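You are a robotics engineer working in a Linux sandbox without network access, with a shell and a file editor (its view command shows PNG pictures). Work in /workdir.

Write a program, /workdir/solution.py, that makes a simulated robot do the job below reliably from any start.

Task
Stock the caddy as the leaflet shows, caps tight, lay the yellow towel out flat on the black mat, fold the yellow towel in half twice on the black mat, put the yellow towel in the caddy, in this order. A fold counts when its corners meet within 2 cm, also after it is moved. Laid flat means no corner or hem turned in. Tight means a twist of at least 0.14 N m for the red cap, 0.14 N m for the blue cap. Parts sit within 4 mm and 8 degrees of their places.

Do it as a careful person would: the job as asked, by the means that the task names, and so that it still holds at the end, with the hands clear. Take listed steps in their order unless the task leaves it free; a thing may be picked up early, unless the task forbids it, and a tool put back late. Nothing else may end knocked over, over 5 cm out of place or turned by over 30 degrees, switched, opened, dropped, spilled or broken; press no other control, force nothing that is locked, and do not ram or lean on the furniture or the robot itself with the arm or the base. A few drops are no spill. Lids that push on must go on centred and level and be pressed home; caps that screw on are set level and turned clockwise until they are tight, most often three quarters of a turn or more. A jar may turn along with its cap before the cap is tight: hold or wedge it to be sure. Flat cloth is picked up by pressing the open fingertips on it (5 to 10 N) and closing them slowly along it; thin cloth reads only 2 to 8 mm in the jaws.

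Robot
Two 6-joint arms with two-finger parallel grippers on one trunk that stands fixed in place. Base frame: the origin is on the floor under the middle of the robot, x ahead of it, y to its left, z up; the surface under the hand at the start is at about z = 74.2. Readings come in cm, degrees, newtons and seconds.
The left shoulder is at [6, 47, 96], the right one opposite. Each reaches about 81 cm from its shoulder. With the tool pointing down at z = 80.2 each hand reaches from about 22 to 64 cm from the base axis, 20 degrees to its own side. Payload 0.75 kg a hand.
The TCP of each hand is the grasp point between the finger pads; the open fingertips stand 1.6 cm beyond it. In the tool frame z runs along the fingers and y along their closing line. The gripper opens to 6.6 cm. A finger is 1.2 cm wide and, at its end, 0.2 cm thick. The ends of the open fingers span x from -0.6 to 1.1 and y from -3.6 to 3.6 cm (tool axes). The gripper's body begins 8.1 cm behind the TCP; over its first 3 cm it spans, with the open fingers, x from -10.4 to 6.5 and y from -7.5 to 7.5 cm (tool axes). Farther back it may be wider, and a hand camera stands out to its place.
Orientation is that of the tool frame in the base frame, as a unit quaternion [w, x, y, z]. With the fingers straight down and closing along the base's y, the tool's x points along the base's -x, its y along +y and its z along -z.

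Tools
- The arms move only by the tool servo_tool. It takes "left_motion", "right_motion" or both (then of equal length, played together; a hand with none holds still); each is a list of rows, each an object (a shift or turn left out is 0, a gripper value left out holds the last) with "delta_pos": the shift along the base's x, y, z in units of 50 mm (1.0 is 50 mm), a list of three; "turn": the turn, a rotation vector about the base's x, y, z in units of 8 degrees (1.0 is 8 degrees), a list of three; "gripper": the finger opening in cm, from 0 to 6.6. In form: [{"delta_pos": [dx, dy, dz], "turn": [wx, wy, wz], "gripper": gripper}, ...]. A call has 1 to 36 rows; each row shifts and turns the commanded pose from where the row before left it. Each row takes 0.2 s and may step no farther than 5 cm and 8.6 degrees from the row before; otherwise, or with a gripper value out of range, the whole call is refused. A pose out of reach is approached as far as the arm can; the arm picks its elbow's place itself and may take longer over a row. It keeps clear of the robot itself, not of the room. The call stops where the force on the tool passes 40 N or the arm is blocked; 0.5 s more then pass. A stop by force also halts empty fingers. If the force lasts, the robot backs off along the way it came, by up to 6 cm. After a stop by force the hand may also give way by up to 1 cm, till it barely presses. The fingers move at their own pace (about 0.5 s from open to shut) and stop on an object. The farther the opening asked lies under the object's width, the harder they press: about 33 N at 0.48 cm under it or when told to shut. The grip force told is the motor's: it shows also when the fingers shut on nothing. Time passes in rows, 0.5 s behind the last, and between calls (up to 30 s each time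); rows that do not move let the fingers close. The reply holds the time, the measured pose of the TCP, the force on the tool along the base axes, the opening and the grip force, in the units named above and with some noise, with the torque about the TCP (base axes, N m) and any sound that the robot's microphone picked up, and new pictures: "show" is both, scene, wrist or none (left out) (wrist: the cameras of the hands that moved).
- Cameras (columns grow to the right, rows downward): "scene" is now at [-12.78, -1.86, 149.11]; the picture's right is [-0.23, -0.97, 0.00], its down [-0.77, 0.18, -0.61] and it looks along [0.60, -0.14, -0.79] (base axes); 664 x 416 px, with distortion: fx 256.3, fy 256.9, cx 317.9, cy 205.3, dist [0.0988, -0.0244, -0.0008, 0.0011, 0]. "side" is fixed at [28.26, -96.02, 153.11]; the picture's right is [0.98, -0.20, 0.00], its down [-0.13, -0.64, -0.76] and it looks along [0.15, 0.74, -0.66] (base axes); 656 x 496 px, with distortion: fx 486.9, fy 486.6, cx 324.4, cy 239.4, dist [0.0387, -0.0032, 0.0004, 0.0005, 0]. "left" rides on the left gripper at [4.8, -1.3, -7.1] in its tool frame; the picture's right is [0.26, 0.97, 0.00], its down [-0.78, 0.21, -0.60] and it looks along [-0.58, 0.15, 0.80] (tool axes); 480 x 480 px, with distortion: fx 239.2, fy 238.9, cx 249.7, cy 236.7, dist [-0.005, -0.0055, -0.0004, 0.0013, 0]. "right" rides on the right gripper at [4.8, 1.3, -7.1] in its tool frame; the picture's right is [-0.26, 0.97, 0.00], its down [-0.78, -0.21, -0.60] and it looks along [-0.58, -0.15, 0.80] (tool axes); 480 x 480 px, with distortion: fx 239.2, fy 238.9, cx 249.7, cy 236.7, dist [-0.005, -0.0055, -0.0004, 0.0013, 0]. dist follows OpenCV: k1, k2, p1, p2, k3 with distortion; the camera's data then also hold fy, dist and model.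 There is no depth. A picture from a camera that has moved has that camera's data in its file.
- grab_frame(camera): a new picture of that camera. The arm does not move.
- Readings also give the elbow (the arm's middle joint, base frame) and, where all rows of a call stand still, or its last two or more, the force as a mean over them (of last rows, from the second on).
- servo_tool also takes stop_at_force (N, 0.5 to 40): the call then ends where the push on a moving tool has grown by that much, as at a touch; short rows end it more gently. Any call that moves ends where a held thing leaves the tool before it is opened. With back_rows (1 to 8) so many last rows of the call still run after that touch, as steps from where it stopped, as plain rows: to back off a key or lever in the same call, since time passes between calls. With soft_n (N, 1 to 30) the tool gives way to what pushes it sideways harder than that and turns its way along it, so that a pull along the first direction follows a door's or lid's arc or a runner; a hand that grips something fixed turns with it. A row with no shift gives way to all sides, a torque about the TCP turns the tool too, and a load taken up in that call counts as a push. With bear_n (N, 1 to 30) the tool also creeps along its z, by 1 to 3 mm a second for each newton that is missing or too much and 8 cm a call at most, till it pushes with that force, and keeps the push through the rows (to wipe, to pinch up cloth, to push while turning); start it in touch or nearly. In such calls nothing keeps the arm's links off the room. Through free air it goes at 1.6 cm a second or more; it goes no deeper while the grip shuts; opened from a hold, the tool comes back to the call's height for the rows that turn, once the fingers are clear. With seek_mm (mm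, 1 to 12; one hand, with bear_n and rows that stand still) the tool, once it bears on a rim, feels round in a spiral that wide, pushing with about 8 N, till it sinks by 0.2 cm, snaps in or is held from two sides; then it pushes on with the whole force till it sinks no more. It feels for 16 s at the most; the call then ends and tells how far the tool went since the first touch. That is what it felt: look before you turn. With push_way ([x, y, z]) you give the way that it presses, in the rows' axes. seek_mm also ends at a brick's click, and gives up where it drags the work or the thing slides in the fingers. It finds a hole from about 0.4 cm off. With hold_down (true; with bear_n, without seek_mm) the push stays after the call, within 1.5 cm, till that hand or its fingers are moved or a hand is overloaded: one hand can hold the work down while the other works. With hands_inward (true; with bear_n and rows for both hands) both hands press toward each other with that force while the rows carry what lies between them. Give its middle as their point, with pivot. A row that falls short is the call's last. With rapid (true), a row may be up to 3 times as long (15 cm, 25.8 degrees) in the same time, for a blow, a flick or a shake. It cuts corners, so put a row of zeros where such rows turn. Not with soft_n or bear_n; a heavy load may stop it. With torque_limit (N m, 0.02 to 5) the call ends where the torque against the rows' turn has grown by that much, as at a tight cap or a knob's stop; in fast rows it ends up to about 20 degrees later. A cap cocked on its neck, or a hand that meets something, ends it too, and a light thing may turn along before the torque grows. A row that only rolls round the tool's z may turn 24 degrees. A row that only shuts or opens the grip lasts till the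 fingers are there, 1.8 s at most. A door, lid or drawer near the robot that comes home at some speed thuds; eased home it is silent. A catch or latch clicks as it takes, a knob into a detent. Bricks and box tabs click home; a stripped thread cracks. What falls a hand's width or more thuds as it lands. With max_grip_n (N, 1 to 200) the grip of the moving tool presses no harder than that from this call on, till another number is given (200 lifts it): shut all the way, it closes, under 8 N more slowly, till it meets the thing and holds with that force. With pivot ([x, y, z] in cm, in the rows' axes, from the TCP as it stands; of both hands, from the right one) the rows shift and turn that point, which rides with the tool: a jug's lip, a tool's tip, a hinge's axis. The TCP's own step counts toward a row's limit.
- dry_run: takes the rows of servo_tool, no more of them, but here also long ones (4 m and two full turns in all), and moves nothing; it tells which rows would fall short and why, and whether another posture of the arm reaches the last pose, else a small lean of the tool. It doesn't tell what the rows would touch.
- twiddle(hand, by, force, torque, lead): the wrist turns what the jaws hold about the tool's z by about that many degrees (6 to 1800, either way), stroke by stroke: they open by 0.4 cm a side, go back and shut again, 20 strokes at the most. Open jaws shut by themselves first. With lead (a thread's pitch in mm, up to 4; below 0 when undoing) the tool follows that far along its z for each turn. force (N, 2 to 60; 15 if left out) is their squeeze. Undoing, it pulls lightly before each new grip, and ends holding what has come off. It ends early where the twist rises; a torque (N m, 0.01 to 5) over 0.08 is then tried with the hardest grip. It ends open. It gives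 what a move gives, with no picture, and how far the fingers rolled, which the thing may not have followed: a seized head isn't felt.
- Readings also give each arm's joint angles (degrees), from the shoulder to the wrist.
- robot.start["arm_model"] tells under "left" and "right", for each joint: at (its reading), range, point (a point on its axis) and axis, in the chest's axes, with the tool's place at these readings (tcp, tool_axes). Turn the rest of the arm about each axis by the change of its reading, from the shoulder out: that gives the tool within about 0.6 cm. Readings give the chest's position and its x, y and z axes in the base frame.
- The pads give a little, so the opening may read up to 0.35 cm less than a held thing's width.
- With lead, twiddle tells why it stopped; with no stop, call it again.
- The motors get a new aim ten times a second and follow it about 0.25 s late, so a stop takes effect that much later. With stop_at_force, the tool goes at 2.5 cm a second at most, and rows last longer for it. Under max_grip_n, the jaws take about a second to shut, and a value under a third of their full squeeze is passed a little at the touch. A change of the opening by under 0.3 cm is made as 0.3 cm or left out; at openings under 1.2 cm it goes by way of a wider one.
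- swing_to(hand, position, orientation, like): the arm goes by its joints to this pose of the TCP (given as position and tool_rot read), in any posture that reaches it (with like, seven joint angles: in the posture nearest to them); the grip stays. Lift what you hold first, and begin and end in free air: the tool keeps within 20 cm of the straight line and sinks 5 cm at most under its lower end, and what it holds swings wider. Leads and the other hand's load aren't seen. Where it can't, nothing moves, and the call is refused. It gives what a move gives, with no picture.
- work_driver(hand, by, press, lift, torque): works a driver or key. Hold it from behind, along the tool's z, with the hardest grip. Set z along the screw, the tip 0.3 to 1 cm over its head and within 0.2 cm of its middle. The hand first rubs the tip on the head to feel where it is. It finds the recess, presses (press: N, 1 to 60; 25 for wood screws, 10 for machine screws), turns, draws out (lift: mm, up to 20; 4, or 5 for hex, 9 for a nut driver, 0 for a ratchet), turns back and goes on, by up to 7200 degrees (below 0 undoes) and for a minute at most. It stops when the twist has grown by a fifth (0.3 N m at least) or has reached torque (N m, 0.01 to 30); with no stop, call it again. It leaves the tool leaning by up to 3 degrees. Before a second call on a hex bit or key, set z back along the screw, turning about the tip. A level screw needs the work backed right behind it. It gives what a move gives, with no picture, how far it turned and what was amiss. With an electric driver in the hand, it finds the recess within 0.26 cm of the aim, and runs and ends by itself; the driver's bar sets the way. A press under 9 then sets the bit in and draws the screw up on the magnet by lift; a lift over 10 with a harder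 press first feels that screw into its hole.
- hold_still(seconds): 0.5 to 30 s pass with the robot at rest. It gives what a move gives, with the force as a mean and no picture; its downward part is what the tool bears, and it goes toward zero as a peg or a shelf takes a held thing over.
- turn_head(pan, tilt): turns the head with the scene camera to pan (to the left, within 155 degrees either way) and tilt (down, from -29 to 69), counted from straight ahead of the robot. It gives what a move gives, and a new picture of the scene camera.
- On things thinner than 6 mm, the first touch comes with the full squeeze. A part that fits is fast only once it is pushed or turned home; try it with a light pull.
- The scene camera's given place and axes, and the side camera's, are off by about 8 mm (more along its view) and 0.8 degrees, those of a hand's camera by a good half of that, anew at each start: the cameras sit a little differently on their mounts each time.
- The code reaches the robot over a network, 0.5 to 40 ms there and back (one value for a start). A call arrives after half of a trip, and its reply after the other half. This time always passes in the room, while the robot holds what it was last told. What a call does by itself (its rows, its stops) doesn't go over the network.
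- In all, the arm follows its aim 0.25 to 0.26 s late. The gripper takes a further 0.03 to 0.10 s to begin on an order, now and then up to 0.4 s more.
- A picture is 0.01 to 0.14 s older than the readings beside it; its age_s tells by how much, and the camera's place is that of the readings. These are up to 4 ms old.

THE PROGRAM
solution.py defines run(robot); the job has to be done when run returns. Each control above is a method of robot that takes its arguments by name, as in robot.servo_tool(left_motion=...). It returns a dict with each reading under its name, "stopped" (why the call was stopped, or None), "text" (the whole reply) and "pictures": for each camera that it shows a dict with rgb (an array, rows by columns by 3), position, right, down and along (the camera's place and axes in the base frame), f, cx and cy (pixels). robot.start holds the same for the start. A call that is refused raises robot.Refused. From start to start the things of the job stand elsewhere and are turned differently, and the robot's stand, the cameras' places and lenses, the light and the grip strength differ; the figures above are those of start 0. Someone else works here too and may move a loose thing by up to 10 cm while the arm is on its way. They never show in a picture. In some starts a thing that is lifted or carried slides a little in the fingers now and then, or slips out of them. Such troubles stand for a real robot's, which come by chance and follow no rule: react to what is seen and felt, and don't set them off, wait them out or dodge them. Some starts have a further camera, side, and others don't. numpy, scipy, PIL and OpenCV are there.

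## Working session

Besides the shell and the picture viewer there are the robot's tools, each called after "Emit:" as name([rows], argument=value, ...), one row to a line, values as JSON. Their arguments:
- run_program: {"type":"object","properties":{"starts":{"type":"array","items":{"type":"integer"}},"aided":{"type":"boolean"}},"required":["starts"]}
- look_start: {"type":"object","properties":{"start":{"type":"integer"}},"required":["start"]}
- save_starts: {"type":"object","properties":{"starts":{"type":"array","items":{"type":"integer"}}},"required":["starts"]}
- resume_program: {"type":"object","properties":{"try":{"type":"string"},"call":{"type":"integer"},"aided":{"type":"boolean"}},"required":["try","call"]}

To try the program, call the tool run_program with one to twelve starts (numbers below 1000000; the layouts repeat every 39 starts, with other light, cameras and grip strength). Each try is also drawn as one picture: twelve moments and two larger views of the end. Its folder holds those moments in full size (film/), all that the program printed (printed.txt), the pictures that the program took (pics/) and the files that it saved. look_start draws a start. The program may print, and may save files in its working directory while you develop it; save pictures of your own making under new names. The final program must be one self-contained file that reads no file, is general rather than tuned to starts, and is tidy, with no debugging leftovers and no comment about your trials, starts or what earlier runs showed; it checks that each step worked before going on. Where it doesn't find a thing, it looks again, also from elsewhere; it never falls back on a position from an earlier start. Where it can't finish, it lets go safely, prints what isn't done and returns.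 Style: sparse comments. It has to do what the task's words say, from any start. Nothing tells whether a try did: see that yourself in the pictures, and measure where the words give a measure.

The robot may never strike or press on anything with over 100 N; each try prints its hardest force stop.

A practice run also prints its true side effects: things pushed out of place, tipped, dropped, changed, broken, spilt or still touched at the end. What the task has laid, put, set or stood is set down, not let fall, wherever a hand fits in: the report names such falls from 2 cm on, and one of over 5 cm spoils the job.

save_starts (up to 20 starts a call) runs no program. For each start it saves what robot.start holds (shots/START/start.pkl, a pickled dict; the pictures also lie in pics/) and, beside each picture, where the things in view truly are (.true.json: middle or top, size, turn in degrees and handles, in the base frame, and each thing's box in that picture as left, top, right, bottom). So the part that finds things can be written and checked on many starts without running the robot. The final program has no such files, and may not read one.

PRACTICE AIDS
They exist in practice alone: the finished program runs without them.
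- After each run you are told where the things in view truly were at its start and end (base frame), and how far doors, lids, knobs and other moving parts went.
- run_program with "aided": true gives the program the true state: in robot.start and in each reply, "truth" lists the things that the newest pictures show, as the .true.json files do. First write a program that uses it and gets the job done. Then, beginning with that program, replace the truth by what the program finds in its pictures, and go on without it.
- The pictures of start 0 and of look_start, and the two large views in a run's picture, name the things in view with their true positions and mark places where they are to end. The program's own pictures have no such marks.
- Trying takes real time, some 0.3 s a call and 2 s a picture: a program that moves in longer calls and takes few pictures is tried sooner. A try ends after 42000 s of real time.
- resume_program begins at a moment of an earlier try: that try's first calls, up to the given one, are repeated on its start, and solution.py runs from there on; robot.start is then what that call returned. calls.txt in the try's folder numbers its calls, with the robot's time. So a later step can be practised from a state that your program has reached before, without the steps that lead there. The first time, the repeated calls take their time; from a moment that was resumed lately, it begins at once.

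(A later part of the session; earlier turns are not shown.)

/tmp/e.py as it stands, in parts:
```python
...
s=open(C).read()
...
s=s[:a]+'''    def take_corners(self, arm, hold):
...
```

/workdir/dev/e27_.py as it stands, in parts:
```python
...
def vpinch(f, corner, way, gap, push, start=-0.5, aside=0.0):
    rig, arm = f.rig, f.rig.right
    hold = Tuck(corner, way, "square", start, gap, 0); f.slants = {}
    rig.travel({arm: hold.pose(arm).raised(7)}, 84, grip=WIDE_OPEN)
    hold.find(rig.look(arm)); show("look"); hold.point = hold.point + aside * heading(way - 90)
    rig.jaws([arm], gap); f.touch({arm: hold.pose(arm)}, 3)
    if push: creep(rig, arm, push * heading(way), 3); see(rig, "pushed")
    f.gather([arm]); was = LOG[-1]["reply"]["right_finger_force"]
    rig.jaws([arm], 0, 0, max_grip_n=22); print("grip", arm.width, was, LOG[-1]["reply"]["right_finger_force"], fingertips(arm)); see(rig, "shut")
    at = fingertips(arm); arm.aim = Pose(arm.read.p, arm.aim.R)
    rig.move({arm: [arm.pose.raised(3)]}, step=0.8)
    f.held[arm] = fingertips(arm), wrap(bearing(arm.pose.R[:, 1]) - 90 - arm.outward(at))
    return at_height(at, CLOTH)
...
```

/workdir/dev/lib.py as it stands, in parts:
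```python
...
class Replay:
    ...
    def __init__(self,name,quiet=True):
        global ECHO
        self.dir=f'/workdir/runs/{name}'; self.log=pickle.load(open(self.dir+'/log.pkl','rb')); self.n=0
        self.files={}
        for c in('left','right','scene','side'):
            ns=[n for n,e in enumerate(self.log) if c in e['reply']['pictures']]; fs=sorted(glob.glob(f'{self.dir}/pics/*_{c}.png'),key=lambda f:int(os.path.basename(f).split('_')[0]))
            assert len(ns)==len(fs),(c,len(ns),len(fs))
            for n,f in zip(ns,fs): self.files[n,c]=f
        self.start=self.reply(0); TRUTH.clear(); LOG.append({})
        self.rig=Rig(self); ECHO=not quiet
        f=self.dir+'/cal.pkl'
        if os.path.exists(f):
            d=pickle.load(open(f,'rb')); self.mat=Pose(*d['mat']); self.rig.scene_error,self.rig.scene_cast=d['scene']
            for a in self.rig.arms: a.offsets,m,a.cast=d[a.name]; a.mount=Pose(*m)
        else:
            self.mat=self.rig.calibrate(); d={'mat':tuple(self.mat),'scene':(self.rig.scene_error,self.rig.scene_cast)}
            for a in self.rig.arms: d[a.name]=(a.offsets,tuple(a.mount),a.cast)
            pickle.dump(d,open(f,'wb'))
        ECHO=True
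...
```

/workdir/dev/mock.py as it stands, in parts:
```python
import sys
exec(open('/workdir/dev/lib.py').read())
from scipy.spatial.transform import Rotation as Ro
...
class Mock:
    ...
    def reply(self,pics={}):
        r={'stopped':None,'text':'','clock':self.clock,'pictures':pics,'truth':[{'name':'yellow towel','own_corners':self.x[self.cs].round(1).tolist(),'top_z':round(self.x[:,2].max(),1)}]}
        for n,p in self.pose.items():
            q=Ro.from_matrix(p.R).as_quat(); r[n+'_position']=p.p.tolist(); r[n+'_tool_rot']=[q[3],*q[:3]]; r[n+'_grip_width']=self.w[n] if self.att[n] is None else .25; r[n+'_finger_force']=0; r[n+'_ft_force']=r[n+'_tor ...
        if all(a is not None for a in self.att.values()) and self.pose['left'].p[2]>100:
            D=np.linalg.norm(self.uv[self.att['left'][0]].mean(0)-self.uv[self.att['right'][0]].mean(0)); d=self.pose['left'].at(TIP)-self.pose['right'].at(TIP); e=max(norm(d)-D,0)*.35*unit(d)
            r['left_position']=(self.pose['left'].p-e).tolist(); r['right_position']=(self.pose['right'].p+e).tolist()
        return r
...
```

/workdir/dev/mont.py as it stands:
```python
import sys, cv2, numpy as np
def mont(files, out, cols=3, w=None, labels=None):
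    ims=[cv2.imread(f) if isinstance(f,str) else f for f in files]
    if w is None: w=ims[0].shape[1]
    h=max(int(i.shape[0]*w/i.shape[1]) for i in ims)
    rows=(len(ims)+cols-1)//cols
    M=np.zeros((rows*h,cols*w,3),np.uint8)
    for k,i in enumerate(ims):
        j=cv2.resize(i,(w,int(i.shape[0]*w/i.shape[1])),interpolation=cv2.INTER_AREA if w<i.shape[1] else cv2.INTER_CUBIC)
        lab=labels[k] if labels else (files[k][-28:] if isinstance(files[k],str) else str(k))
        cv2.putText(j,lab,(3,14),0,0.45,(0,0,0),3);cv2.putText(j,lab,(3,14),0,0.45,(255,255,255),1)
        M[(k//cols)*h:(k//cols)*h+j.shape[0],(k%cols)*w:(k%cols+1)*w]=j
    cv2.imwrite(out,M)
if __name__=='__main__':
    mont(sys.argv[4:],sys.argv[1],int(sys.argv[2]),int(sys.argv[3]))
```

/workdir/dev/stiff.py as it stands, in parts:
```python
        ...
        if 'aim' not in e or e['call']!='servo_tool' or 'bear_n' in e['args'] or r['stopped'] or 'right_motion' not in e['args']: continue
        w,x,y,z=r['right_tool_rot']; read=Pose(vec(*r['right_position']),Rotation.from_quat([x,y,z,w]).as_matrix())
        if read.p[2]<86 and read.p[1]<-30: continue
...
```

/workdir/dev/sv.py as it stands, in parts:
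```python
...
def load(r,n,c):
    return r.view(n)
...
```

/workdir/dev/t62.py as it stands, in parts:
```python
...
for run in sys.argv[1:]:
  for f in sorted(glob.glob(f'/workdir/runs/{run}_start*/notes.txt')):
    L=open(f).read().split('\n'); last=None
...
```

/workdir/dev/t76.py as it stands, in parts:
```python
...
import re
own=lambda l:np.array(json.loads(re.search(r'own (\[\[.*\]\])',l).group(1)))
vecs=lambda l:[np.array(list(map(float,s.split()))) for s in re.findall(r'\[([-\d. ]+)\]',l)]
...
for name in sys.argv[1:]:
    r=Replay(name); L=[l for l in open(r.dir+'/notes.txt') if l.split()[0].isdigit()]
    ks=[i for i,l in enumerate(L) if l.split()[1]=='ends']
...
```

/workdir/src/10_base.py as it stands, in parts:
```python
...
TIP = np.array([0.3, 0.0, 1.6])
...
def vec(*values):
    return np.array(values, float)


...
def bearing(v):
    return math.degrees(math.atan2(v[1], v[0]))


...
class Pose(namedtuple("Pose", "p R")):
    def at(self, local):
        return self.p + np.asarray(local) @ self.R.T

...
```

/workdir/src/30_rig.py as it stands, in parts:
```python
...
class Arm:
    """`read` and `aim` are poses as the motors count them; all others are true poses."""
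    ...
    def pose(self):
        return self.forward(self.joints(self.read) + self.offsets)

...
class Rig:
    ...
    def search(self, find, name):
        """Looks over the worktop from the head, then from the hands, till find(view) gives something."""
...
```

```bash
cd /workdir; for r in 041 042 048 051; do python3 dev/t73.py $r 2>&1 | grep -E "strip|@survey|@stowed|@freed" | awk '/strip/{print; n=0; s=0; next} /@freed/{if(n++<1||s==1)print; if(s==1)s=2; next} /@survey/{s=1; print; next} {print}' | cut -c1-118 | sed 's/L2-L1/21/; s/L3-L4/34/; s/L4-L1/41/'; done
```

```text
041_start7 strip ( 0.4  0.5) ( 0.9  0.3)
    @freed   18.6 21 (-2.1 -3.8) 34 (12.8 -12.4) 41 (-15.2  9.4) z [0.8 0.5 2.  2.3]
    @survey  18.5 21 (-2.0 -3.8) 34 (13.4 -12.8) 41 (-15.1  9.3) z [0.8 0.3 1.3 2.2]
    @freed   26.0 21 (13.6 -20.5) 34 (12.4 -21.6) 41 ( 3.3  3.4) z [1.3 0.9 4.  0.3]
041_start9 strip (-0.7  0.8) ( 0.0  0.0)
    @freed   19.3 21 (-1.5 -0.1) 34 (15.7 -10.7) 41 (-16.7  9.6) z [0.3 0.5 1.2 2.2]
    @survey  20.1 21 (-1.6  0.0) 34 (17.1 -10.5) 41 (-16.3  9.5) z [0.3 0.5 0.7 2.2]
    @freed   20.0 21 (-0.6  1.5) 34 (15.0 -13.3) 41 (-13.7 13.2) z [1.2 1.8 0.5 0.8]
041_start22 strip (-0.7 -1.4) (-1.1  0.1)
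    @freed   22.1 21 (-3.1 -4.5) 34 (16.8 -13.7) 41 (-19.9  9.7) z [0.3 0.3 1.6 0.3]
    @survey  22.2 21 (-3.0 -4.7) 34 (17.0 -13.8) 41 (-19.9  9.7) z [0.3 0.3 0.8 0.3]
    @freed   21.8 21 (-1.6 -0.7) 34 (12.7 -17.7) 41 (-14.4 15.2) z [0.5 0.7 1.7 0.5]
041_start24 strip (-0.7 -0.4) (-1.0  0.1)
    @freed   16.6 21 (-2.3 -3.1) 34 (14.6 -7.6) 41 (-16.0  4.4) z [0.3 0.3 1.7 4.5]
    @survey  17.0 21 (-2.1 -2.9) 34 (15.2 -7.7) 41 (-15.9  4.4) z [0.3 0.3 1.  4.5]
    @freed   24.8 21 ( 7.4 -19.0) 34 ( 6.2 -24.0) 41 ( 2.7  4.0) z [0.1 0.6 1.9 1.1]
041_start27 strip (-0.5 -0.4) ( 0.4 -0.5)
    @freed   2.8 21 (-0.7 -0.4) 34 ( 0.9  0.2) 41 (-2.6 -0.9) z [0.3 0.4 2.  1.5]
    @survey  1.8 21 (-0.6 -0.4) 34 ( 0.3  0.4) 41 (-1.2 -1.4) z [0.3 0.4 2.  1.3]
    @freed   17.9 21 (15.1 -8.5) 34 ( 0.0  0.0) 41 (14.9 -10.0) z [0.5 0.6 1.8 2. ]
041_start32 strip (-0.3 -0.6) (-0.7  0.3)
    @freed   20.2 21 (-2.5 -2.0) 34 (16.4 -9.7) 41 (-18.0  9.1) z [0.4 0.4 1.  2.4]
    @survey  20.1 21 (-2.3 -1.8) 34 (16.3 -10.2) 41 (-17.9  9.1) z [0.4 0.4 1.  2.5]
    @freed   20.2 21 ( 4.6 -14.8) 34 (13.2 -15.3) 41 (-6.2 -1.2) z [0.6 0.5 2.1 5.4]
041_start33 strip ( 0.1  0.3) ( 0.1  0.5)
    @freed   3.6 21 ( 0.4  0.1) 34 ( 3.1  0.0) 41 (-3.2  0.1) z [0.9 1.  1.4 1.2]
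    @survey  1.9 21 ( 0.6  0.2) 34 ( 1.9  0.2) 41 (-1.3 -0.1) z [0.8 1.  1.1 0.9]
    @freed   5.2 21 ( 4.4 -1.9) 34 ( 0.9  0.4) 41 ( 4.1 -1.7) z [0.5 2.4 3.1 3.5]
041_start34 strip (-0.7 -1.0) (-0.1 -1.4)
    @freed   3.4 21 (-0.9 -1.4) 34 ( 3.4  0.0) 41 (-2.9 -0.3) z [0.4 0.8 0.9 1.2]
    @survey  3.1 21 (-0.8 -1.3) 34 ( 3.1 -0.3) 41 (-2.2  0.0) z [0.3 0.6 0.9 1.3]
    @freed   2.5 21 ( 0.1 -0.5) 34 ( 2.5 -0.3) 41 (-0.5  0.6) z [0.5 1.5 0.6 2. ]
041_start35 strip ( 0.1 -0.1) ( 0.7  0.5)
    @freed   14.4 21 (-0.6 -0.4) 34 (10.5 -5.1) 41 (-12.9  6.3) z [0.3 1.2 1.9 4.2]
    @survey  14.1 21 (-0.3 -0.1) 34 (11.5 -4.9) 41 (-12.7  6.2) z [0.3 1.1 2.  4.1]
    @freed   24.6 21 ( 5.4 -19.2) 34 ( 8.6 -22.4) 41 (-4.6  3.3) z [4.2 0.5 2.4 1.5]
041_start36 strip (-0.2  0.2) ( 1.1  0.1)
    @freed   2.1 21 (-0.3  0.1) 34 ( 0.1 -0.1) 41 (-2.1  0.1) z [0.3 0.7 1.9 2.1]
    @survey  1.4 21 (-0.3  0.1) 34 (-0.5  0.2) 41 (-0.9 -0.4) z [0.3 0.5 1.5 1.6]
    @freed   23.6 21 ( 7.8 -20.7) 34 ( 0.1  0.7) 41 ( 5.8 -22.9) z [2.4 1.2 2.2 3.6]
041_start37 strip (-0.1  0.1) ( 0.2 -0.6)
    @freed   2.3 21 (-0.2 -0.3) 34 ( 1.7 -1.2) 41 (-2.3  0.3) z [0.4 0.7 0.6 2. ]
    @survey  0.9 21 (-0.1 -0.3) 34 ( 0.5 -0.7) 41 (-0.6 -0.1) z [0.3 0.6 0.7 2. ]
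    @freed   1.6 21 ( 0.0 -0.3) 34 ( 0.3  0.1) 41 (-0.4 -1.5) z [0.6 1.1 0.7 2.8]
041_start38 strip (-0.1  0.5) ( 0.2 -0.1)
    @freed   21.6 21 (-4.1 -5.6) 34 (14.8 -13.9) 41 (-20.1  7.8) z [0.4 0.3 0.5 0.3]
    @survey  21.6 21 (-4.2 -5.6) 34 (15.5 -14.4) 41 (-20.1  7.8) z [0.4 0.4 0.3 0.3]
042_start0 strip (-0.7 -0.1) (-0.5  0.4)
    @freed   4.4 21 (-0.7  0.0) 34 ( 4.3  0.3) 41 (-4.4 -0.1) z [0.3 0.5 1.9 2.5]
    @survey  2.2 21 (-0.1  0.0) 34 ( 2.0  0.8) 41 (-0.1 -0.6) z [0.3 0.5 0.7 2.3]
    @freed   1.5 21 (-0.2  0.0) 34 ( 0.8  0.9) 41 (-0.3 -1.5) z [0.5 0.7 1.9 2. ]
042_start1 strip (-0.8  0.7) (-0.4  0.2)
    @freed   11.3 21 (-2.9 -1.6) 34 ( 9.1 -2.7) 41 (-11.1  2.0) z [0.3 0.8 3.3 2.4]
    @survey  11.2 21 (-2.5 -1.6) 34 (10.7 -3.2) 41 (-10.8  1.9) z [0.3 0.5 0.3 2.4]
    @freed   26.0 21 ( 0.3  0.8) 34 (19.9 -16.8) 41 (-18.4 16.8) z [0.5 0.5 0.5 3.8]
042_start2 strip (-0.7 -1.0) ( 0.2  0.2)
    @freed   2.2 21 (-0.6 -1.3) 34 ( 2.2  0.0) 41 (-1.9 -0.8) z [1.  1.3 1.8 2.5]
    @survey  1.6 21 (-0.4 -1.1) 34 ( 1.5 -0.4) 41 (-1.1 -0.8) z [0.8 0.9 1.3 2.2]
    @freed   1.6 21 ( 0.2 -1.6) 34 ( 0.4  0.3) 41 ( 0.4 -1.5) z [0.5 1.  0.8 1.9]
042_start5 strip (-0.7  1.1) (-0.3  1.3)
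    @freed   5.1 21 (-4.6 -2.2) 34 (-1.6  2.5) 41 (-2.3  0.1) z [0.3 0.8 2.7 0.8]
    @survey  5.1 21 (-4.8 -1.8) 34 (-0.6  2.4) 41 (-2.8 -0.2) z [0.3 0.8 1.3 0.7]
    @freed   33.9 21 (-15.0 25.6) 34 ( 2.8  4.9) 41 (-18.3 25.2) z [1.8 1.9 0.3 2.9]
042_start10 strip (-0.1  0.3) ( 0.3 -0.3)
    @freed   3.8 21 (-2.2 -2.3) 34 ( 2.8  0.3) 41 (-1.6 -0.9) z [0.6 0.5 0.3 1.5]
    @survey  4.2 21 (-2.0 -2.3) 34 ( 2.6 -0.2) 41 (-0.5 -1.0) z [0.5 0.4 0.3 1.6]
    @freed   18.9 21 ( 1.1 -2.6) 34 ( 1.7  0.1) 41 (-1.2 -18.9) z [0.5 1.7 0.5 1.7]
042_start11 strip ( 0.4  0.5) ( 0.7  0.5)
    @freed   5.5 21 (-2.6 -3.3) 34 ( 3.0  0.3) 41 (-2.0  0.6) z [1.4 0.3 1.7 1.7]
    @survey  6.5 21 (-2.6 -3.2) 34 ( 3.1  0.3) 41 (-0.8  0.7) z [1.3 0.3 1.2 1.8]
042_start20 strip ( 0.1  0.6) ( 0.7 -0.7)
    @freed   2.7 21 (-1.2 -1.2) 34 ( 2.6 -0.8) 41 (-2.3 -0.5) z [0.3 0.3 1.8 2.5]
    @survey  2.0 21 (-1.2 -1.1) 34 ( 1.9 -0.4) 41 (-1.1 -1.1) z [0.3 0.3 1.4 1.5]
    @freed   3.1 21 ( 1.8  0.9) 34 ( 0.8 -0.4) 41 ( 2.3  0.0) z [0.5 0.6 0.5 2.6]
042_start29 strip (-0.8  1.6) ( 0.3 -0.4)
    @freed   12.9 21 (-2.9 -1.2) 34 (11.1 -4.1) 41 (-12.6  2.6) z [0.3 0.3 2.4 1.2]
    @survey  12.4 21 (-2.5 -0.9) 34 (11.7 -4.1) 41 (-12.0  2.5) z [0.3 0.3 1.7 1.1]
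    @freed   21.8 21 (-2.2  0.1) 34 (14.3 -16.5) 41 (-14.7 15.5) z [0.8 0.5 1.3 2. ]
042_start31 strip (-1.3  2.1) (-0.2  0.8)
    @freed   2.9 21 (-1.6  1.7) 34 ( 1.5  0.1) 41 (-2.9  0.3) z [0.3 0.4 2.9 2.8]
    @survey  3.6 21 (-1.8  1.8) 34 ( 2.0  0.3) 41 (-0.8 -0.5) z [0.3 0.4 1.2 2.3]
    @freed   3.8 21 (-2.0  2.6) 34 ( 0.7  0.1) 41 ( 0.1 -0.1) z [0.5 1.9 2.6 1.8]
048_start3 strip (-0.5  0.1) ( 0.4  0.2)
    @freed   4.1 21 (-2.0 -1.4) 34 ( 1.0  0.0) 41 (-0.3  1.7) z [0.3 0.6 1.7 2.4]
    @survey  4.2 21 (-2.1 -1.4) 34 ( 0.9  0.2) 41 (-0.1  1.5) z [0.3 0.5 1.7 1.1]
    @freed   2.1 21 ( 0.1 -1.2) 34 ( 0.7 -0.2) 41 ( 1.0  0.3) z [0.7 1.4 0.5 2.8]
    @stowed  3.4 21 (-0.7 -2.0) 34 ( 0.9  1.0) 41 ( 0.7 -0.5) z [0.6 1.1 0.5 1.6]
048_start7 strip ( 0.0  0.9) ( 0.2 -0.5)
    @freed   1.6 21 (-0.2  0.4) 34 ( 1.2 -0.5) 41 (-0.6  1.5) z [0.3 1.  2.3 2.8]
    @survey  1.5 21 (-0.1  0.5) 34 ( 1.3 -0.5) 41 (-0.4  1.4) z [0.3 0.9 1.2 1.1]
    @freed   2.1 21 ( 0.5 -0.3) 34 ( 1.4  0.6) 41 ( 0.7 -1.0) z [1.  3.1 2.3 4.1]
    @stowed  3.0 21 ( 1.2 -0.5) 34 ( 1.3  0.7) 41 ( 1.7 -1.1) z [0.6 1.2 0.7 1.4]
048_start8 strip (-0.1  0.6) ( 0.3  0.6)
    @freed   3.6 21 ( 0.1  0.6) 34 ( 1.3 -0.8) 41 (-1.2  3.4) z [0.3 0.7 2.2 3.3]
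    @survey  3.4 21 ( 0.1  0.6) 34 ( 1.3 -0.9) 41 (-1.0  3.3) z [0.3 0.7 1.9 3.1]
    @freed   2.4 21 (-0.4 -0.4) 34 ( 2.0  0.2) 41 (-1.9  1.4) z [0.5 2.7 3.  3.7]
    @stowed  2.4 21 (-0.4 -0.4) 34 ( 1.9  0.0) 41 (-2.0  1.3) z [0.5 1.9 2.6 3.2]
048_start12 strip (-0.5 -0.4) (-1.2  0.5)
    @freed   3.4 21 (-0.4 -0.4) 34 ( 0.6 -0.9) 41 (-1.9  2.6) z [1.1 1.  4.1 4.8]
    @survey  3.3 21 (-0.6 -0.3) 34 ( 0.5 -0.1) 41 (-2.3  2.3) z [0.9 0.8 2.3 3.5]
    @freed   11.7 21 ( 0.8  0.7) 34 (10.1 -1.8) 41 (-10.3  4.4) z [1.  0.5 3.1 2.7]
    @stowed  24.6 21 ( 0.4 -0.1) 34 (18.9 -12.2) 41 (-20.5 12.8) z [1.4 1.5 3.9 0.1]
048_start14 strip (-0.5  0.7) (-0.3 -0.2)
    @freed   2.6 21 (-0.1  0.8) 34 ( 0.2 -0.2) 41 (-0.6  2.5) z [0.7 0.6 0.8 1.5]
    @survey  2.6 21 (-0.1  0.8) 34 ( 0.2 -0.3) 41 (-0.6  2.5) z [0.6 0.6 0.7 0.9]
    @freed   2.0 21 ( 0.4  0.7) 34 ( 0.9  0.1) 41 (-0.8  1.8) z [1.3 1.9 2.8 2.9]
    @stowed  1.9 21 ( 0.4  0.8) 34 ( 1.0  0.1) 41 (-0.9  1.7) z [0.5 0.6 1.6 1.7]
048_start15 strip (-1.1  0.3) ( 0.4  0.4)
    @freed   3.1 21 (-0.2  0.5) 34 ( 1.1 -2.2) 41 (-1.6  2.6) z [0.3 1.2 1.2 2.5]
    @survey  3.0 21 (-0.2  0.4) 34 ( 0.6 -2.3) 41 (-1.4  2.6) z [0.3 1.1 0.9 2.2]
    @freed   2.3 21 (-1.5 -0.6) 34 ( 0.7 -2.0) 41 (-1.5  1.7) z [0.5 1.4 1.8 3.4]
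    @stowed  2.3 21 (-1.6 -0.9) 34 ( 0.1 -2.0) 41 (-1.3  1.4) z [0.5 1.  0.9 2.2]
048_start16 strip (-1.4 -0.1) ( 0.4 -1.0)
    @freed   10.1 21 (-1.7  0.0) 34 (-1.3 -1.7) 41 (-6.8  7.5) z [0.3 0.6 5.6 3.7]
    @survey  10.1 21 (-1.7 -0.1) 34 (-1.3 -1.7) 41 (-6.8  7.5) z [0.3 0.6 5.5 3.7]
    @freed   27.3 21 (-1.3  0.3) 34 (-2.1 -0.1) 41 (-15.9 20.6) z [0.5 1.  0.6 1.2]
    @stowed  27.3 21 (-0.9  0.1) 34 (-2.1 -0.1) 41 (-15.8 20.7) z [0.5 0.5 0.6 1.2]
048_start17 strip (-0.6 -3.1) (-0.4 -0.7)
    @freed   3.4 21 (-1.0 -3.3) 34 ( 1.1  0.6) 41 (-1.4 -0.9) z [1.  0.6 2.9 2.6]
    @survey  3.7 21 (-1.1 -3.5) 34 ( 1.1 -0.1) 41 (-1.0 -1.1) z [1.1 0.3 2.4 1.9]
    @freed   36.3 21 (-18.4 -17.1) 34 (14.4 -16.3) 41 (-21.9 -19.2) z [0.3 2.3 2.3 0.1]
    @stowed  36.2 21 (-18.4 -17.1) 34 (13.4 -16.0) 41 (-21.9 -19.2) z [0.3 2.3 2.5 0.1]
048_start28 strip (-0.9 -2.0) (-0.3 -2.4)
    @freed   6.7 21 (-3.5 -3.9) 34 ( 3.5 -2.7) 41 (-3.0  2.8) z [0.6 0.5 1.4 2.1]
    @survey  6.7 21 (-3.6 -3.9) 34 ( 3.6 -2.7) 41 (-3.0  2.8) z [0.6 0.5 1.1 2.1]
048_start30 strip ( 0.1  0.1) ( 1.0  0.3)
    @freed   3.5 21 ( 0.3  0.2) 34 ( 0.7  0.6) 41 (-1.6  2.8) z [0.7 1.1 4.2 6. ]
    @survey  3.8 21 ( 0.3  0.1) 34 ( 1.9  2.2) 41 (-2.6  1.5) z [0.8 0.9 2.5 3.4]
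    @freed   2.1 21 ( 0.3 -0.3) 34 ( 0.6  1.4) 41 ( 0.9 -1.9) z [0.5 0.6 2.2 2.7]
    @stowed  2.4 21 ( 0.5 -0.6) 34 ( 0.8  1.4) 41 ( 0.9 -2.2) z [0.5 0.6 1.4 1.7]
048_start31 strip (-1.4  1.0) (-0.4  0.5)
    @freed   6.0 21 (-1.1  1.1) 34 ( 6.0 -0.1) 41 (-3.3  1.5) z [0.3 0.5 1.6 3.6]
    @survey  5.8 21 (-1.2  1.1) 34 ( 5.8 -0.3) 41 (-3.1  1.5) z [0.3 0.5 1.1 3.7]
    @freed   3.3 21 (-2.0  0.6) 34 ( 3.2 -0.6) 41 (-2.9 -0.5) z [0.5 1.4 0.6 5.2]
    @stowed  2.5 21 (-2.2  0.3) 34 ( 2.3  0.2) 41 (-2.3 -1.0) z [0.5 0.7 0.8 2.7]
051_start1 strip (-1.9  0.9) (-1.0 -1.0)
    @freed   31.9 21 (-1.7  1.0) 34 (-0.1 -0.8) 41 (-31.8  0.4) z [0.3 0.5 0.3 0.7]
051_start2 strip ( 0.2  0.4) ( 0.5  1.2)
    @freed   32.3 21 ( 0.5  0.3) 34 ( 0.7  1.1) 41 (-31.8  1.4) z [0.9 0.8 1.  0.3]
    @survey  4.7 21 (-1.9 -2.9) 34 ( 1.8  0.7) 41 ( 0.4 -1.4) z [0.6 0.3 1.5 1.3]
    @freed   4.4 21 (-2.0  0.6) 34 (-0.8 -1.0) 41 (-3.2 -0.8) z [0.6 0.6 1.7 1. ]
    @stowed  4.4 21 (-1.9  0.7) 34 (-0.9 -1.2) 41 (-3.1 -0.6) z [0.7 0.8 1.7 1. ]
051_start4 strip (-0.4  0.6) ( 0.3 -1.1)
    @freed   2.1 21 (-0.8 -0.3) 34 ( 2.1 -0.4) 41 (-1.2 -1.1) z [0.3 0.5 1.9 0.7]
    @survey  2.9 21 (-0.8 -0.3) 34 ( 1.7 -0.6) 41 ( 0.0 -1.1) z [0.3 0.4 1.1 0.8]
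    @freed   3.2 21 (-1.0 -0.8) 34 (-1.6 -0.5) 41 (-1.1  2.2) z [0.5 0.5 1.3 0.7]
    @stowed  3.3 21 (-0.9 -0.7) 34 (-1.4 -0.5) 41 (-1.4  2.3) z [0.5 0.5 1.3 0.7]
051_start5 strip (-0.4  0.3) ( 0.5 -0.2)
    @freed   6.0 21 ( 0.0  0.2) 34 ( 5.9 -1.1) 41 (-4.7  0.4) z [0.3 0.9 1.  2.7]
    @survey  2.3 21 ( 0.1  0.3) 34 ( 1.5 -0.5) 41 ( 0.2 -0.8) z [0.3 0.7 0.9 2.7]
    @freed   3.3 21 (-1.4  0.7) 34 (-0.7 -0.6) 41 (-1.0  3.1) z [0.5 1.2 0.9 1.3]
    @stowed  3.8 21 (-2.1  1.0) 34 (-0.6 -0.7) 41 (-1.6  3.4) z [0.5 0.9 0.8 1.8]
051_start9 strip (-0.2  1.0) ( 0.3  0.5)
051_start10 strip ( 0.0  0.0) (-0.6  0.4)
    @freed   3.7 21 (-2.2 -2.1) 34 ( 3.5  0.8) 41 (-2.1 -2.0) z [0.3 0.8 1.  2.1]
    @survey  5.4 21 (-1.5 -1.9) 34 ( 3.2  1.2) 41 ( 0.4 -1.2) z [0.3 0.9 0.4 1.5]
    @freed   4.7 21 ( 0.9  2.8) 34 (-2.3 -1.6) 41 (-0.8  1.9) z [0.5 1.6 1.5 1.8]
    @stowed  4.5 21 ( 2.0  0.7) 34 (-2.4 -1.2) 41 ( 0.4 -0.1) z [0.5 1.6 1.5 2.5]
051_start20 strip (-0.3 -0.1) (-0.1  0.0)
    @freed   4.7 21 ( 0.1  0.1) 34 ( 4.7  0.0) 41 (-3.4 -0.2) z [0.3 0.6 0.3 2.9]
    @survey  1.3 21 ( 0.1  0.2) 34 ( 0.6 -0.2) 41 ( 0.5 -0.5) z [0.3 0.8 0.6 2.1]
    @freed   3.2 21 ( 0.4  1.2) 34 (-1.3 -0.6) 41 ( 1.1  3.0) z [0.5 0.5 0.5 1.3]
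    @stowed  3.2 21 ( 0.0  1.5) 34 (-0.9 -0.6) 41 ( 0.5  3.2) z [0.5 0.5 0.5 1.1]
051_start21 strip ( 0.1  2.3) ( 0.7  0.5)
    @freed   1.6 21 (-0.1  0.6) 34 ( 1.2  0.4) 41 (-0.6  1.1) z [0.3 1.1 1.5 2.2]
    @survey  1.8 21 (-0.2  0.4) 34 ( 0.8  0.7) 41 ( 0.5  0.6) z [0.3 0.7 0.5 1.4]
    @freed   5.2 21 (-3.2 -3.2) 34 (-0.3 -2.4) 41 (-2.4 -2.1) z [0.5 0.5 0.9 1.9]
    @stowed  5.3 21 (-3.2 -3.3) 34 (-0.4 -2.3) 41 (-2.3 -2.3) z [0.5 0.5 0.8 2. ]
051_start26 strip (-0.6  0.1) (-0.3 -0.5)
    @freed   2.2 21 (-0.9 -0.2) 34 ( 2.1 -0.1) 41 (-1.0 -1.1) z [0.3 0.5 1.4 2.1]
    @survey  2.9 21 (-1.0 -0.2) 34 ( 1.0 -0.7) 41 ( 0.7 -0.5) z [0.3 0.4 1.  1.1]
    @freed   3.2 21 (-0.5  0.9) 34 (-1.9 -1.5) 41 (-0.9  3.0) z [0.9 1.2 3.1 1.3]
    @stowed  3.8 21 (-1.1  0.9) 34 (-2.1 -1.7) 41 (-1.0  3.7) z [0.5 0.5 1.3 0.5]
051_start27 strip (-0.4 -0.3) ( 1.0  0.3)
    @freed   3.2 21 (-0.3 -0.2) 34 ( 3.0 -1.1) 41 (-2.6  0.6) z [0.4 0.5 1.2 3.1]
    @survey  1.5 21 (-0.1 -0.2) 34 ( 1.5  0.2) 41 (-0.7 -0.7) z [0.3 0.4 1.1 1.9]
    @freed   4.5 21 (-2.6 -1.6) 34 ( 0.0 -1.8) 41 (-3.3 -1.3) z [0.5 1.2 1.3 2.1]
    @stowed  4.2 21 (-2.9 -1.0) 34 (-0.4 -2.2) 41 (-2.9 -0.4) z [0.5 0.8 1.4 2.5]
051_start29 strip ( 0.9  0.1) (-1.0  0.2)
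    @freed   2.3 21 (-0.3  0.1) 34 ( 1.8  0.6) 41 ( 0.2 -0.1) z [1.5 1.3 0.9 1.6]
    @survey  2.9 21 (-0.9 -0.1) 34 ( 1.7  0.8) 41 ( 0.3 -0.5) z [0.7 0.5 0.3 0.4]
    @freed   3.1 21 ( 1.8  0.5) 34 (-2.6 -1.7) 41 ( 1.8  1.7) z [0.9 0.5 1.3 0.5]
    @stowed  2.3 21 ( 1.2  0.1) 34 (-1.7 -1.5) 41 ( 1.2  1.3) z [0.5 0.7 0.9 0.8]
```

```bash
cd /workdir; cat > dev/t77.py <<'E'
exec(open('/workdir/dev/lib.py').read())
import re,json,glob
def own(l):
    m=re.search(r'own (\[\[.*\]\])',l); return np.array(json.loads(m.group(1))) if m else None
f=lambda v:'('+' '.join('%4.1f'%x for x in v)+')'
for run in sys.argv[1:]:
  for d in sorted(glob.glob(f'runs/{run}_start*'),key=lambda s:int(s.split('start')[1])):
    L=open(d+'/notes.txt').read().split('\n'); ends=[i for i,l in enumerate(L) if ' ends ' in l]
    if not ends: continue
    LG=pickle.load(open(d+'/log.pkl','rb'))
    cal=[l for l in L if ' cal ' in l][0]; x=np.array(cal.split('[')[1].split(']')[0].split(),float)
    arm=Arm('right',-1); arm.offsets=x[15:21]
    e=ends[0]; nx=[i for i in range(e,len(L)) if '@survey' in L[i]][0]
    c=own(L[nx]); o=np.argsort(c[:,0]); near,far=o[:2],o[2:]
    ov=own(L[max(i for i in range(e) if '@over' in L[i])]); key=lambda k:ov[k,2]
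    near=sorted(near,key=key); far=sorted(far,key=key); order=[far[0],far[1],near[1],near[0]]
    E=[i for i in range(nx,len(L)) if re.search(r' @?end ',L[i])]
    if not E: continue
    dn=[i for i in range(E[0],len(L)) if '@down right' in L[i]][0]; fr=[i for i in range(dn,len(L)) if '@freed right' in L[i]][0]
    gr=[L[i] for i in range(nx,E[0]) if ' grip ' in L[i]]
    r=LG[int(L[dn].split()[0])]['reply']; w,qx,qy,qz=r['right_tool_rot']
    arm.read=Pose(vec(*r['right_position']),Rotation.from_quat([qx,qy,qz,w]).as_matrix()); tip=arm.pose.at(TIP); z=arm.pose.R[:,2]
    a,b=own(L[dn])[order],own(L[fr])[order]
    print(d[5:].replace('start',''),'tip-L1',f(tip-a[0]),'lean %d@%d'%(np.degrees(np.arccos(-z[2])),bearing(z)),'L3',f(a[2]-tip),'L4',f(a[3]-tip),'| L3',f(b[2]-tip),'L4',f(b[3]-tip),gr[-2].split('[')[1][:10] if len(gr)>1 else '', 'F%d'%r['right_finger_force'])
E
python3 dev/t77.py 048 059
```

```text
Traceback (most recent call last):
  File "/workdir/dev/t77.py", line 21, in <module>
    r=LG[int(L[dn].split()[0])]['reply']; w,qx,qy,qz=r['right_tool_rot']
                                                     ~^^^^^^^^^^^^^^^^^^
KeyError: 'right_tool_rot'
```

```bash
cd /workdir; sed -n '/def take_corners/,/def stow/p' dev/cloth_v14.py | grep -v "#dbg" | head -150; ls dev/cloth_v*.py
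```

```text
    def take_corners(self, arm, hold):
        """Lifts the two corners that lie on each other in one pinch, and gives the place where they lay."""
        for _ in range(3):
            self.pinch({arm: hold})
            start = at_height(self.held[arm][0], CLOTH)
            self.lead({arm: [(start + 5 * heading(hold.way) + 6.5 * UP, None)]}, 2.0)
            view, chart = self.rig.look(arm), Chart(start - 3, start + 3, 0.1)
            left_behind = chart.lay(view, view.share["yellow"], CLOTH)[chart.distance(start - 0.8 * heading(hold.way)) < 1.8].mean()
            if left_behind < 0.25:
                return start
            self.lead({arm: [(start + 2 * UP, None)]}, 2.0)
            self.release(arm, at={arm: start}, rise=0.9, lift=5.0)
            self.iron({arm: Stroke(hold.point + 1.5 * heading(hold.into + 90), hold.into + 190, 4.6)})
            hold.deepen()
        raise Failure("the lower corner doesn't come into the fingers")

    def sight(self, corner, way):
        """Of the corners that lie on each other near `corner`: the topmost, and the corner of their outline."""
        arm, stack = self.rig.right, Hold(corner, way, "square", yaw=way, depth=2.0)
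        self.rig.travel({arm: stack.pose(arm).raised(7)}, 82, grip=WIDE_OPEN)
        view = self.rig.look(arm)
        stack.find(view, 5)
        top = top_corner(view, stack.point, way)
        return top, stack.point

    def pat(self, points, yaw):
        arm = self.rig.right
        goals = [arm.standing(point + 0.4 * UP, yaw, 0)[0] for point in points]
        self.rig.travel({arm: goals[0].raised(5)}, 84, grip=0)
        for goal in goals:
            self.touch({arm: goal}, 8)
            self.rig.press([arm], 8, 4)
            self.rig.move({arm: [arm.pose.raised(4)]}, step=2.0)

    def crease(self, start, way, inward):
        """Presses half a towel's length of a fold, from `start` along the bearing `way`. A crease keeps the layers in register."""
        rig, arm, along = self.rig, self.rig.right, heading(way)
        middle = start + TOWEL / 4 * along
        yaw = arm.outward(middle) + wrap(inward - arm.outward(middle), 180)
        rig.travel({arm: arm.facing(middle + 9 * UP, 0, yaw - arm.outward(middle), TIP)}, 84, grip=WIDE_OPEN)
        shape = spot_towel(rig.look(arm), Chart(middle - 14, middle + 14, 0.1), CLOTH + 0.5)
        if shape is None:
            raise Failure("the towel is not where it was")
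        for by in (-3.3, 3.3, 0):
            one, other = (shape.entry(middle + (by + aside) * along, inward) for aside in (-3, 3))
            point = at_height((one + other) / 2 + 0.2 * heading(inward), CLOTH + 0.2)
            goal, cost = arm.standing(point, yaw + np.clip(wrap(bearing(other - one) - way), -8, 8), 0)
            if cost < 35:
                rig.steer({arm: goal.raised(3)}, step=3.0)
                rig.descend({arm: goal}, 1.6, 0.5)
                rig.press([arm], 12, 7)
                rig.move({arm: [arm.pose.raised(3.2)]}, step=3.0)

    def slide(self, tip, goal, way):
        """Draws the top half with the fingertips, so that its corners go from `tip` to `goal`; the fold rolls along."""
        rig, arm = self.rig, self.rig.right
        pose = arm.standing(tip + 4 * heading(way) + 0.3 * UP, way - 90, 0)[0]
        rig.travel({arm: pose.raised(5)}, 80, grip=0)
        self.touch({arm: pose}, SLIDE_FORCE)
        end = fingertips(arm) + goal - tip
        for _ in range(5):
            shift = at_height(end - fingertips(arm), 0)
            if norm(shift) < 0.2:
                break
            count = 1 + math.ceil(norm(shift) / 0.7)
            arm.aim = arm.aim.shifted(shift)
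            rig.play({arm: [{"delta_pos": (shift / count / 5).tolist()}] * count}, bear_n=SLIDE_FORCE, push_way=DOWN)
        rig.command({arm: [Pose(arm.read.p, arm.aim.R), Pose(arm.read.p + 6 * UP, arm.aim.R)]}, step=2.0)

    def fold_again(self, corners, ahead):
        """Takes the near end of the strip over onto the far one. The hands work close together, so they lean apart."""
        rig, (left, right) = self.rig, self.rig.arms
        along, across, middle = heading(ahead), heading(ahead + 90), np.mean(corners, 0)
        for by in (TOWEL / 2, 0):
            self.crease(corners[3] + by * along, ahead, ahead - 90)
        pair = Hold(corners[0], ahead + 45, "square", ahead, 3.3, 2.6 * across, ahead + 90, step=0.25)
        spine = Hold(corners[3], ahead - 45, "tip", ahead, 2.4, -1.0 * across, ahead - 90, 33, 0.25)
        start = self.take_corners(right, pair)
        self.slants[right] = 34 * across
        self.lead({right: [(start + 3 * UP, ahead + 90)]})
        rig.steer({right: self.holding(right, *self.held[right])})
        self.pinch({left: spine})
        self.slants[left] = -self.slants[right]
        apart, draw = max((spine.point + spine.grip - start) @ across - 1, 10.0), (max(self.near + 5, 33) - middle[0]) * along
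        mark, start = Hold(corners[1] + draw, ahead + 135, "square"), start + ((middle + draw - start) @ along) * along

        def over(point):
            return {left: [(point + apart * across, ahead - 90)], right: [(point, ahead + 90)]}

        for by, height in ((-10.5, 10.5), (-5, 12), (1, 12), (TOWEL / 2 - 6.5, 5.5)):
            self.lead(over(start + by * along + height * UP), 2.0)
        mark.find(rig.look(right))
        end = mark.point + (pair.grip @ across - 0.2) * across - (pair.grip @ along - 0.4) * along
        self.lead(over(end + 3.5 * UP), 1.5)
        self.release(left, rise=1.6, lift=5.0)
        self.guide({left: fingertips(left) + vec(0, 10, 4)})
        rig.park(left)
        self.slants = {}
        self.lead({right: [(end + 3 * UP, ahead + 90)]}, 1.5)
        self.release(right, at={right: end}, rise=1.3, lift=5.0)
        self.iron({right: Stroke(mark.point + 0.8 * across, ahead - 20, 4.6)})
        goal = mark.point - 0.6 * along
        for slides_left in (2, 1, 0):
            top, outer = self.sight(goal, mark.way)
            if span(top, goal) < 0.8 or not slides_left:
                break
            self.slide(top, goal, mark.way)

    def stow(self, corners, ahead, bay):
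dev/cloth_v1.py
dev/cloth_v10.py
dev/cloth_v11.py
dev/cloth_v12.py
dev/cloth_v13.py
dev/cloth_v14.py
dev/cloth_v14a.py
dev/cloth_v15.py
dev/cloth_v2.py
dev/cloth_v3.py
dev/cloth_v4.py
dev/cloth_v5.py
dev/cloth_v6.py
dev/cloth_v7.py
dev/cloth_v8.py
dev/cloth_v9.py
```

```bash
cd /workdir; sed -i "s/r=LG\[int(L\[dn\].split()\[0\])\]\['reply'\]/r=LG[int(L[dn].split()[0])-1]['reply']/" dev/t77.py; python3 dev/t77.py 048 059
```

```text
048_3 tip-L1 (-6.2  6.6  2.0) lean 29@134 L3 ( 0.7  0.4  2.0) L4 ( 0.5  0.5  2.2) | L3 ( 6.9 -4.9 -0.6) L4 ( 5.9 -4.9  0.1) 2.66 -1.33 F32
048_7 tip-L1 (-5.7  4.8  2.0) lean 29@139 L3 (-0.4  1.0  1.6) L4 ( 0.0  1.0  1.6) | L3 ( 6.3 -3.8  0.0) L4 ( 5.1 -3.3  0.5) 0.98 1.70  F23
048_8 tip-L1 (-3.9  6.9  1.8) lean 29@137 L3 (-1.7  0.1  1.6) L4 (-1.6  0.2  1.8) | L3 ( 4.0 -4.3  0.1) L4 ( 2.7 -3.5  1.2) 1.70 1.92  F6
048_12 tip-L1 (-5.6  5.2  1.1) lean 29@137 L3 ( 0.2  0.7  2.8) L4 (-0.2  0.1  2.9) | L3 ( 4.3 -3.5  1.9) L4 ( 3.7 -2.6  2.6) 2.33 -1.14 F32
048_14 tip-L1 (-5.2  6.1  1.5) lean 30@134 L3 ( 1.3 -1.4  2.0) L4 ( 0.2 -0.3  1.9) | L3 ( 4.8 -3.8 -1.4) L4 ( 4.6 -3.6 -0.7) 1.16 1.71  F5
048_15 tip-L1 (-5.2  5.5  1.8) lean 29@138 L3 ( 0.1 -0.1  2.6) L4 (-1.0  0.6  0.9) | L3 ( 4.7 -5.1 -0.9) L4 ( 3.6 -2.9  0.4) 1.33 1.80  F20
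048_16 tip-L1 (-6.2  6.1  2.1) lean 29@136 L3 (-0.3  1.6  2.7) L4 (-0.5  1.0  0.5) | L3 (-1.9 -0.3  3.2) L4 (-0.6  1.4  1.3) 1.38 2.74  F32
048_17 tip-L1 (-5.2  1.9  1.2) lean 30@140 L3 ( 0.1  0.2  1.1) L4 (-0.5  0.7  1.5) | L3 ( 4.9 -2.2  0.7) L4 ( 3.8 -2.8  0.4) 1.45 1.34  F4
048_28 tip-L1 (-5.5  5.7  1.6) lean 29@135 L3 ( 0.3 -1.1  3.2) L4 (-0.1 -1.0  0.7) | L3 ( 6.0 -5.6 -0.8) L4 ( 2.5 -2.9 -0.1) 1.83 1.72  F6
048_30 tip-L1 (-5.0  5.6  1.6) lean 29@137 L3 ( 0.4  0.0  1.0) L4 (-0.6  1.4  1.2) | L3 ( 4.1 -2.2  1.9) L4 ( 3.4 -2.8  3.7) 1.78 1.53  F7
048_31 tip-L1 (-6.5  6.1  1.9) lean 29@140 L3 ( 0.3  0.2  2.0) L4 ( 0.2 -0.1  1.2) | L3 ( 9.2 -4.7 -0.6) L4 ( 3.2 -4.6  1.4) 1.27 2.40  F11
059_2 tip-L1 (-5.8  4.1  2.1) lean 42@137 L3 (-0.9  0.7  1.5) L4 ( 0.0  0.1  2.9) | L3 (-0.3  0.6  2.6) L4 (-4.1  1.1  1.8) 2.74 -1.35 F19
059_4 tip-L1 (-5.7  4.6  2.1) lean 42@131 L3 ( 0.4 -0.1  2.5) L4 ( 0.1 -0.3  3.2) | L3 ( 1.2 -1.6  2.7) L4 (-1.9  1.9  2.8) 1.77 1.57  F18
059_5 tip-L1 (-6.4  2.9  1.7) lean 41@137 L3 ( 2.0 -1.2  0.1) L4 ( 0.5  0.6  2.0) | L3 ( 4.1 -1.5  0.3) L4 (-0.4 -1.8  1.7) 1.24 1.61  F18
059_7 tip-L1 (-6.7  3.7  1.8) lean 41@134 L3 ( 0.1  0.2  2.0) L4 (-0.9  1.1  1.8) | L3 (-0.0 -0.1  2.7) L4 (-2.0  1.5  2.1) 1.73 1.48  F24
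059_8 tip-L1 (-4.2  5.1  1.7) lean 42@135 L3 ( 0.0 -2.2  0.8) L4 (-2.5 -0.4  2.1) | L3 ( 3.4 -3.9 -0.9) L4 (-3.5  1.8 -1.1) 1.72 1.90  F20
059_12 tip-L1 (-7.7  4.5  2.1) lean 33@135 L3 ( 0.7 -0.4  2.8) L4 (-0.0  0.5  0.5) | L3 ( 1.3 -2.7  2.4) L4 (-0.2 -1.0  0.4) 1.61 1.56  F21
059_14 tip-L1 (-7.5  4.6  2.2) lean 33@139 L3 ( 1.7 -1.0  2.9) L4 (-0.8  1.0  0.4) | L3 ( 8.2 -2.0 -0.3) L4 (-0.9 -2.1  0.4) 1.24 2.14  F18
059_20 tip-L1 (-6.3  3.3  2.1) lean 41@139 L3 ( 2.5 -2.0  1.2) L4 ( 0.4 -0.7  1.6) | L3 ( 3.8 -3.3 -1.2) L4 ( 0.6 -2.1  1.0) 1.52 1.88  F2
059_26 tip-L1 (-4.7  3.9  2.2) lean 41@134 L3 (-0.2 -0.2  1.6) L4 (-1.3  1.0  0.7) | L3 ( 0.9 -2.3  1.3) L4 (-0.4 -0.9  1.7) 1.99 1.40  F20
059_27 tip-L1 (-6.4  4.2  1.9) lean 41@135 L3 ( 2.0 -1.5  1.7) L4 ( 0.9 -0.4  2.7) | L3 ( 4.7 -4.2 -1.7) L4 ( 4.0 -4.8 -1.2) 1.47 1.92  F20
059_36 tip-L1 (-7.0  4.7  2.0) lean 33@139 L3 (-0.4  0.5  2.5) L4 (-0.9  0.6  0.9) | L3 ( 7.5 -0.7  1.7) L4 (-1.5 -1.0  1.1) 1.74 1.74  F26
```

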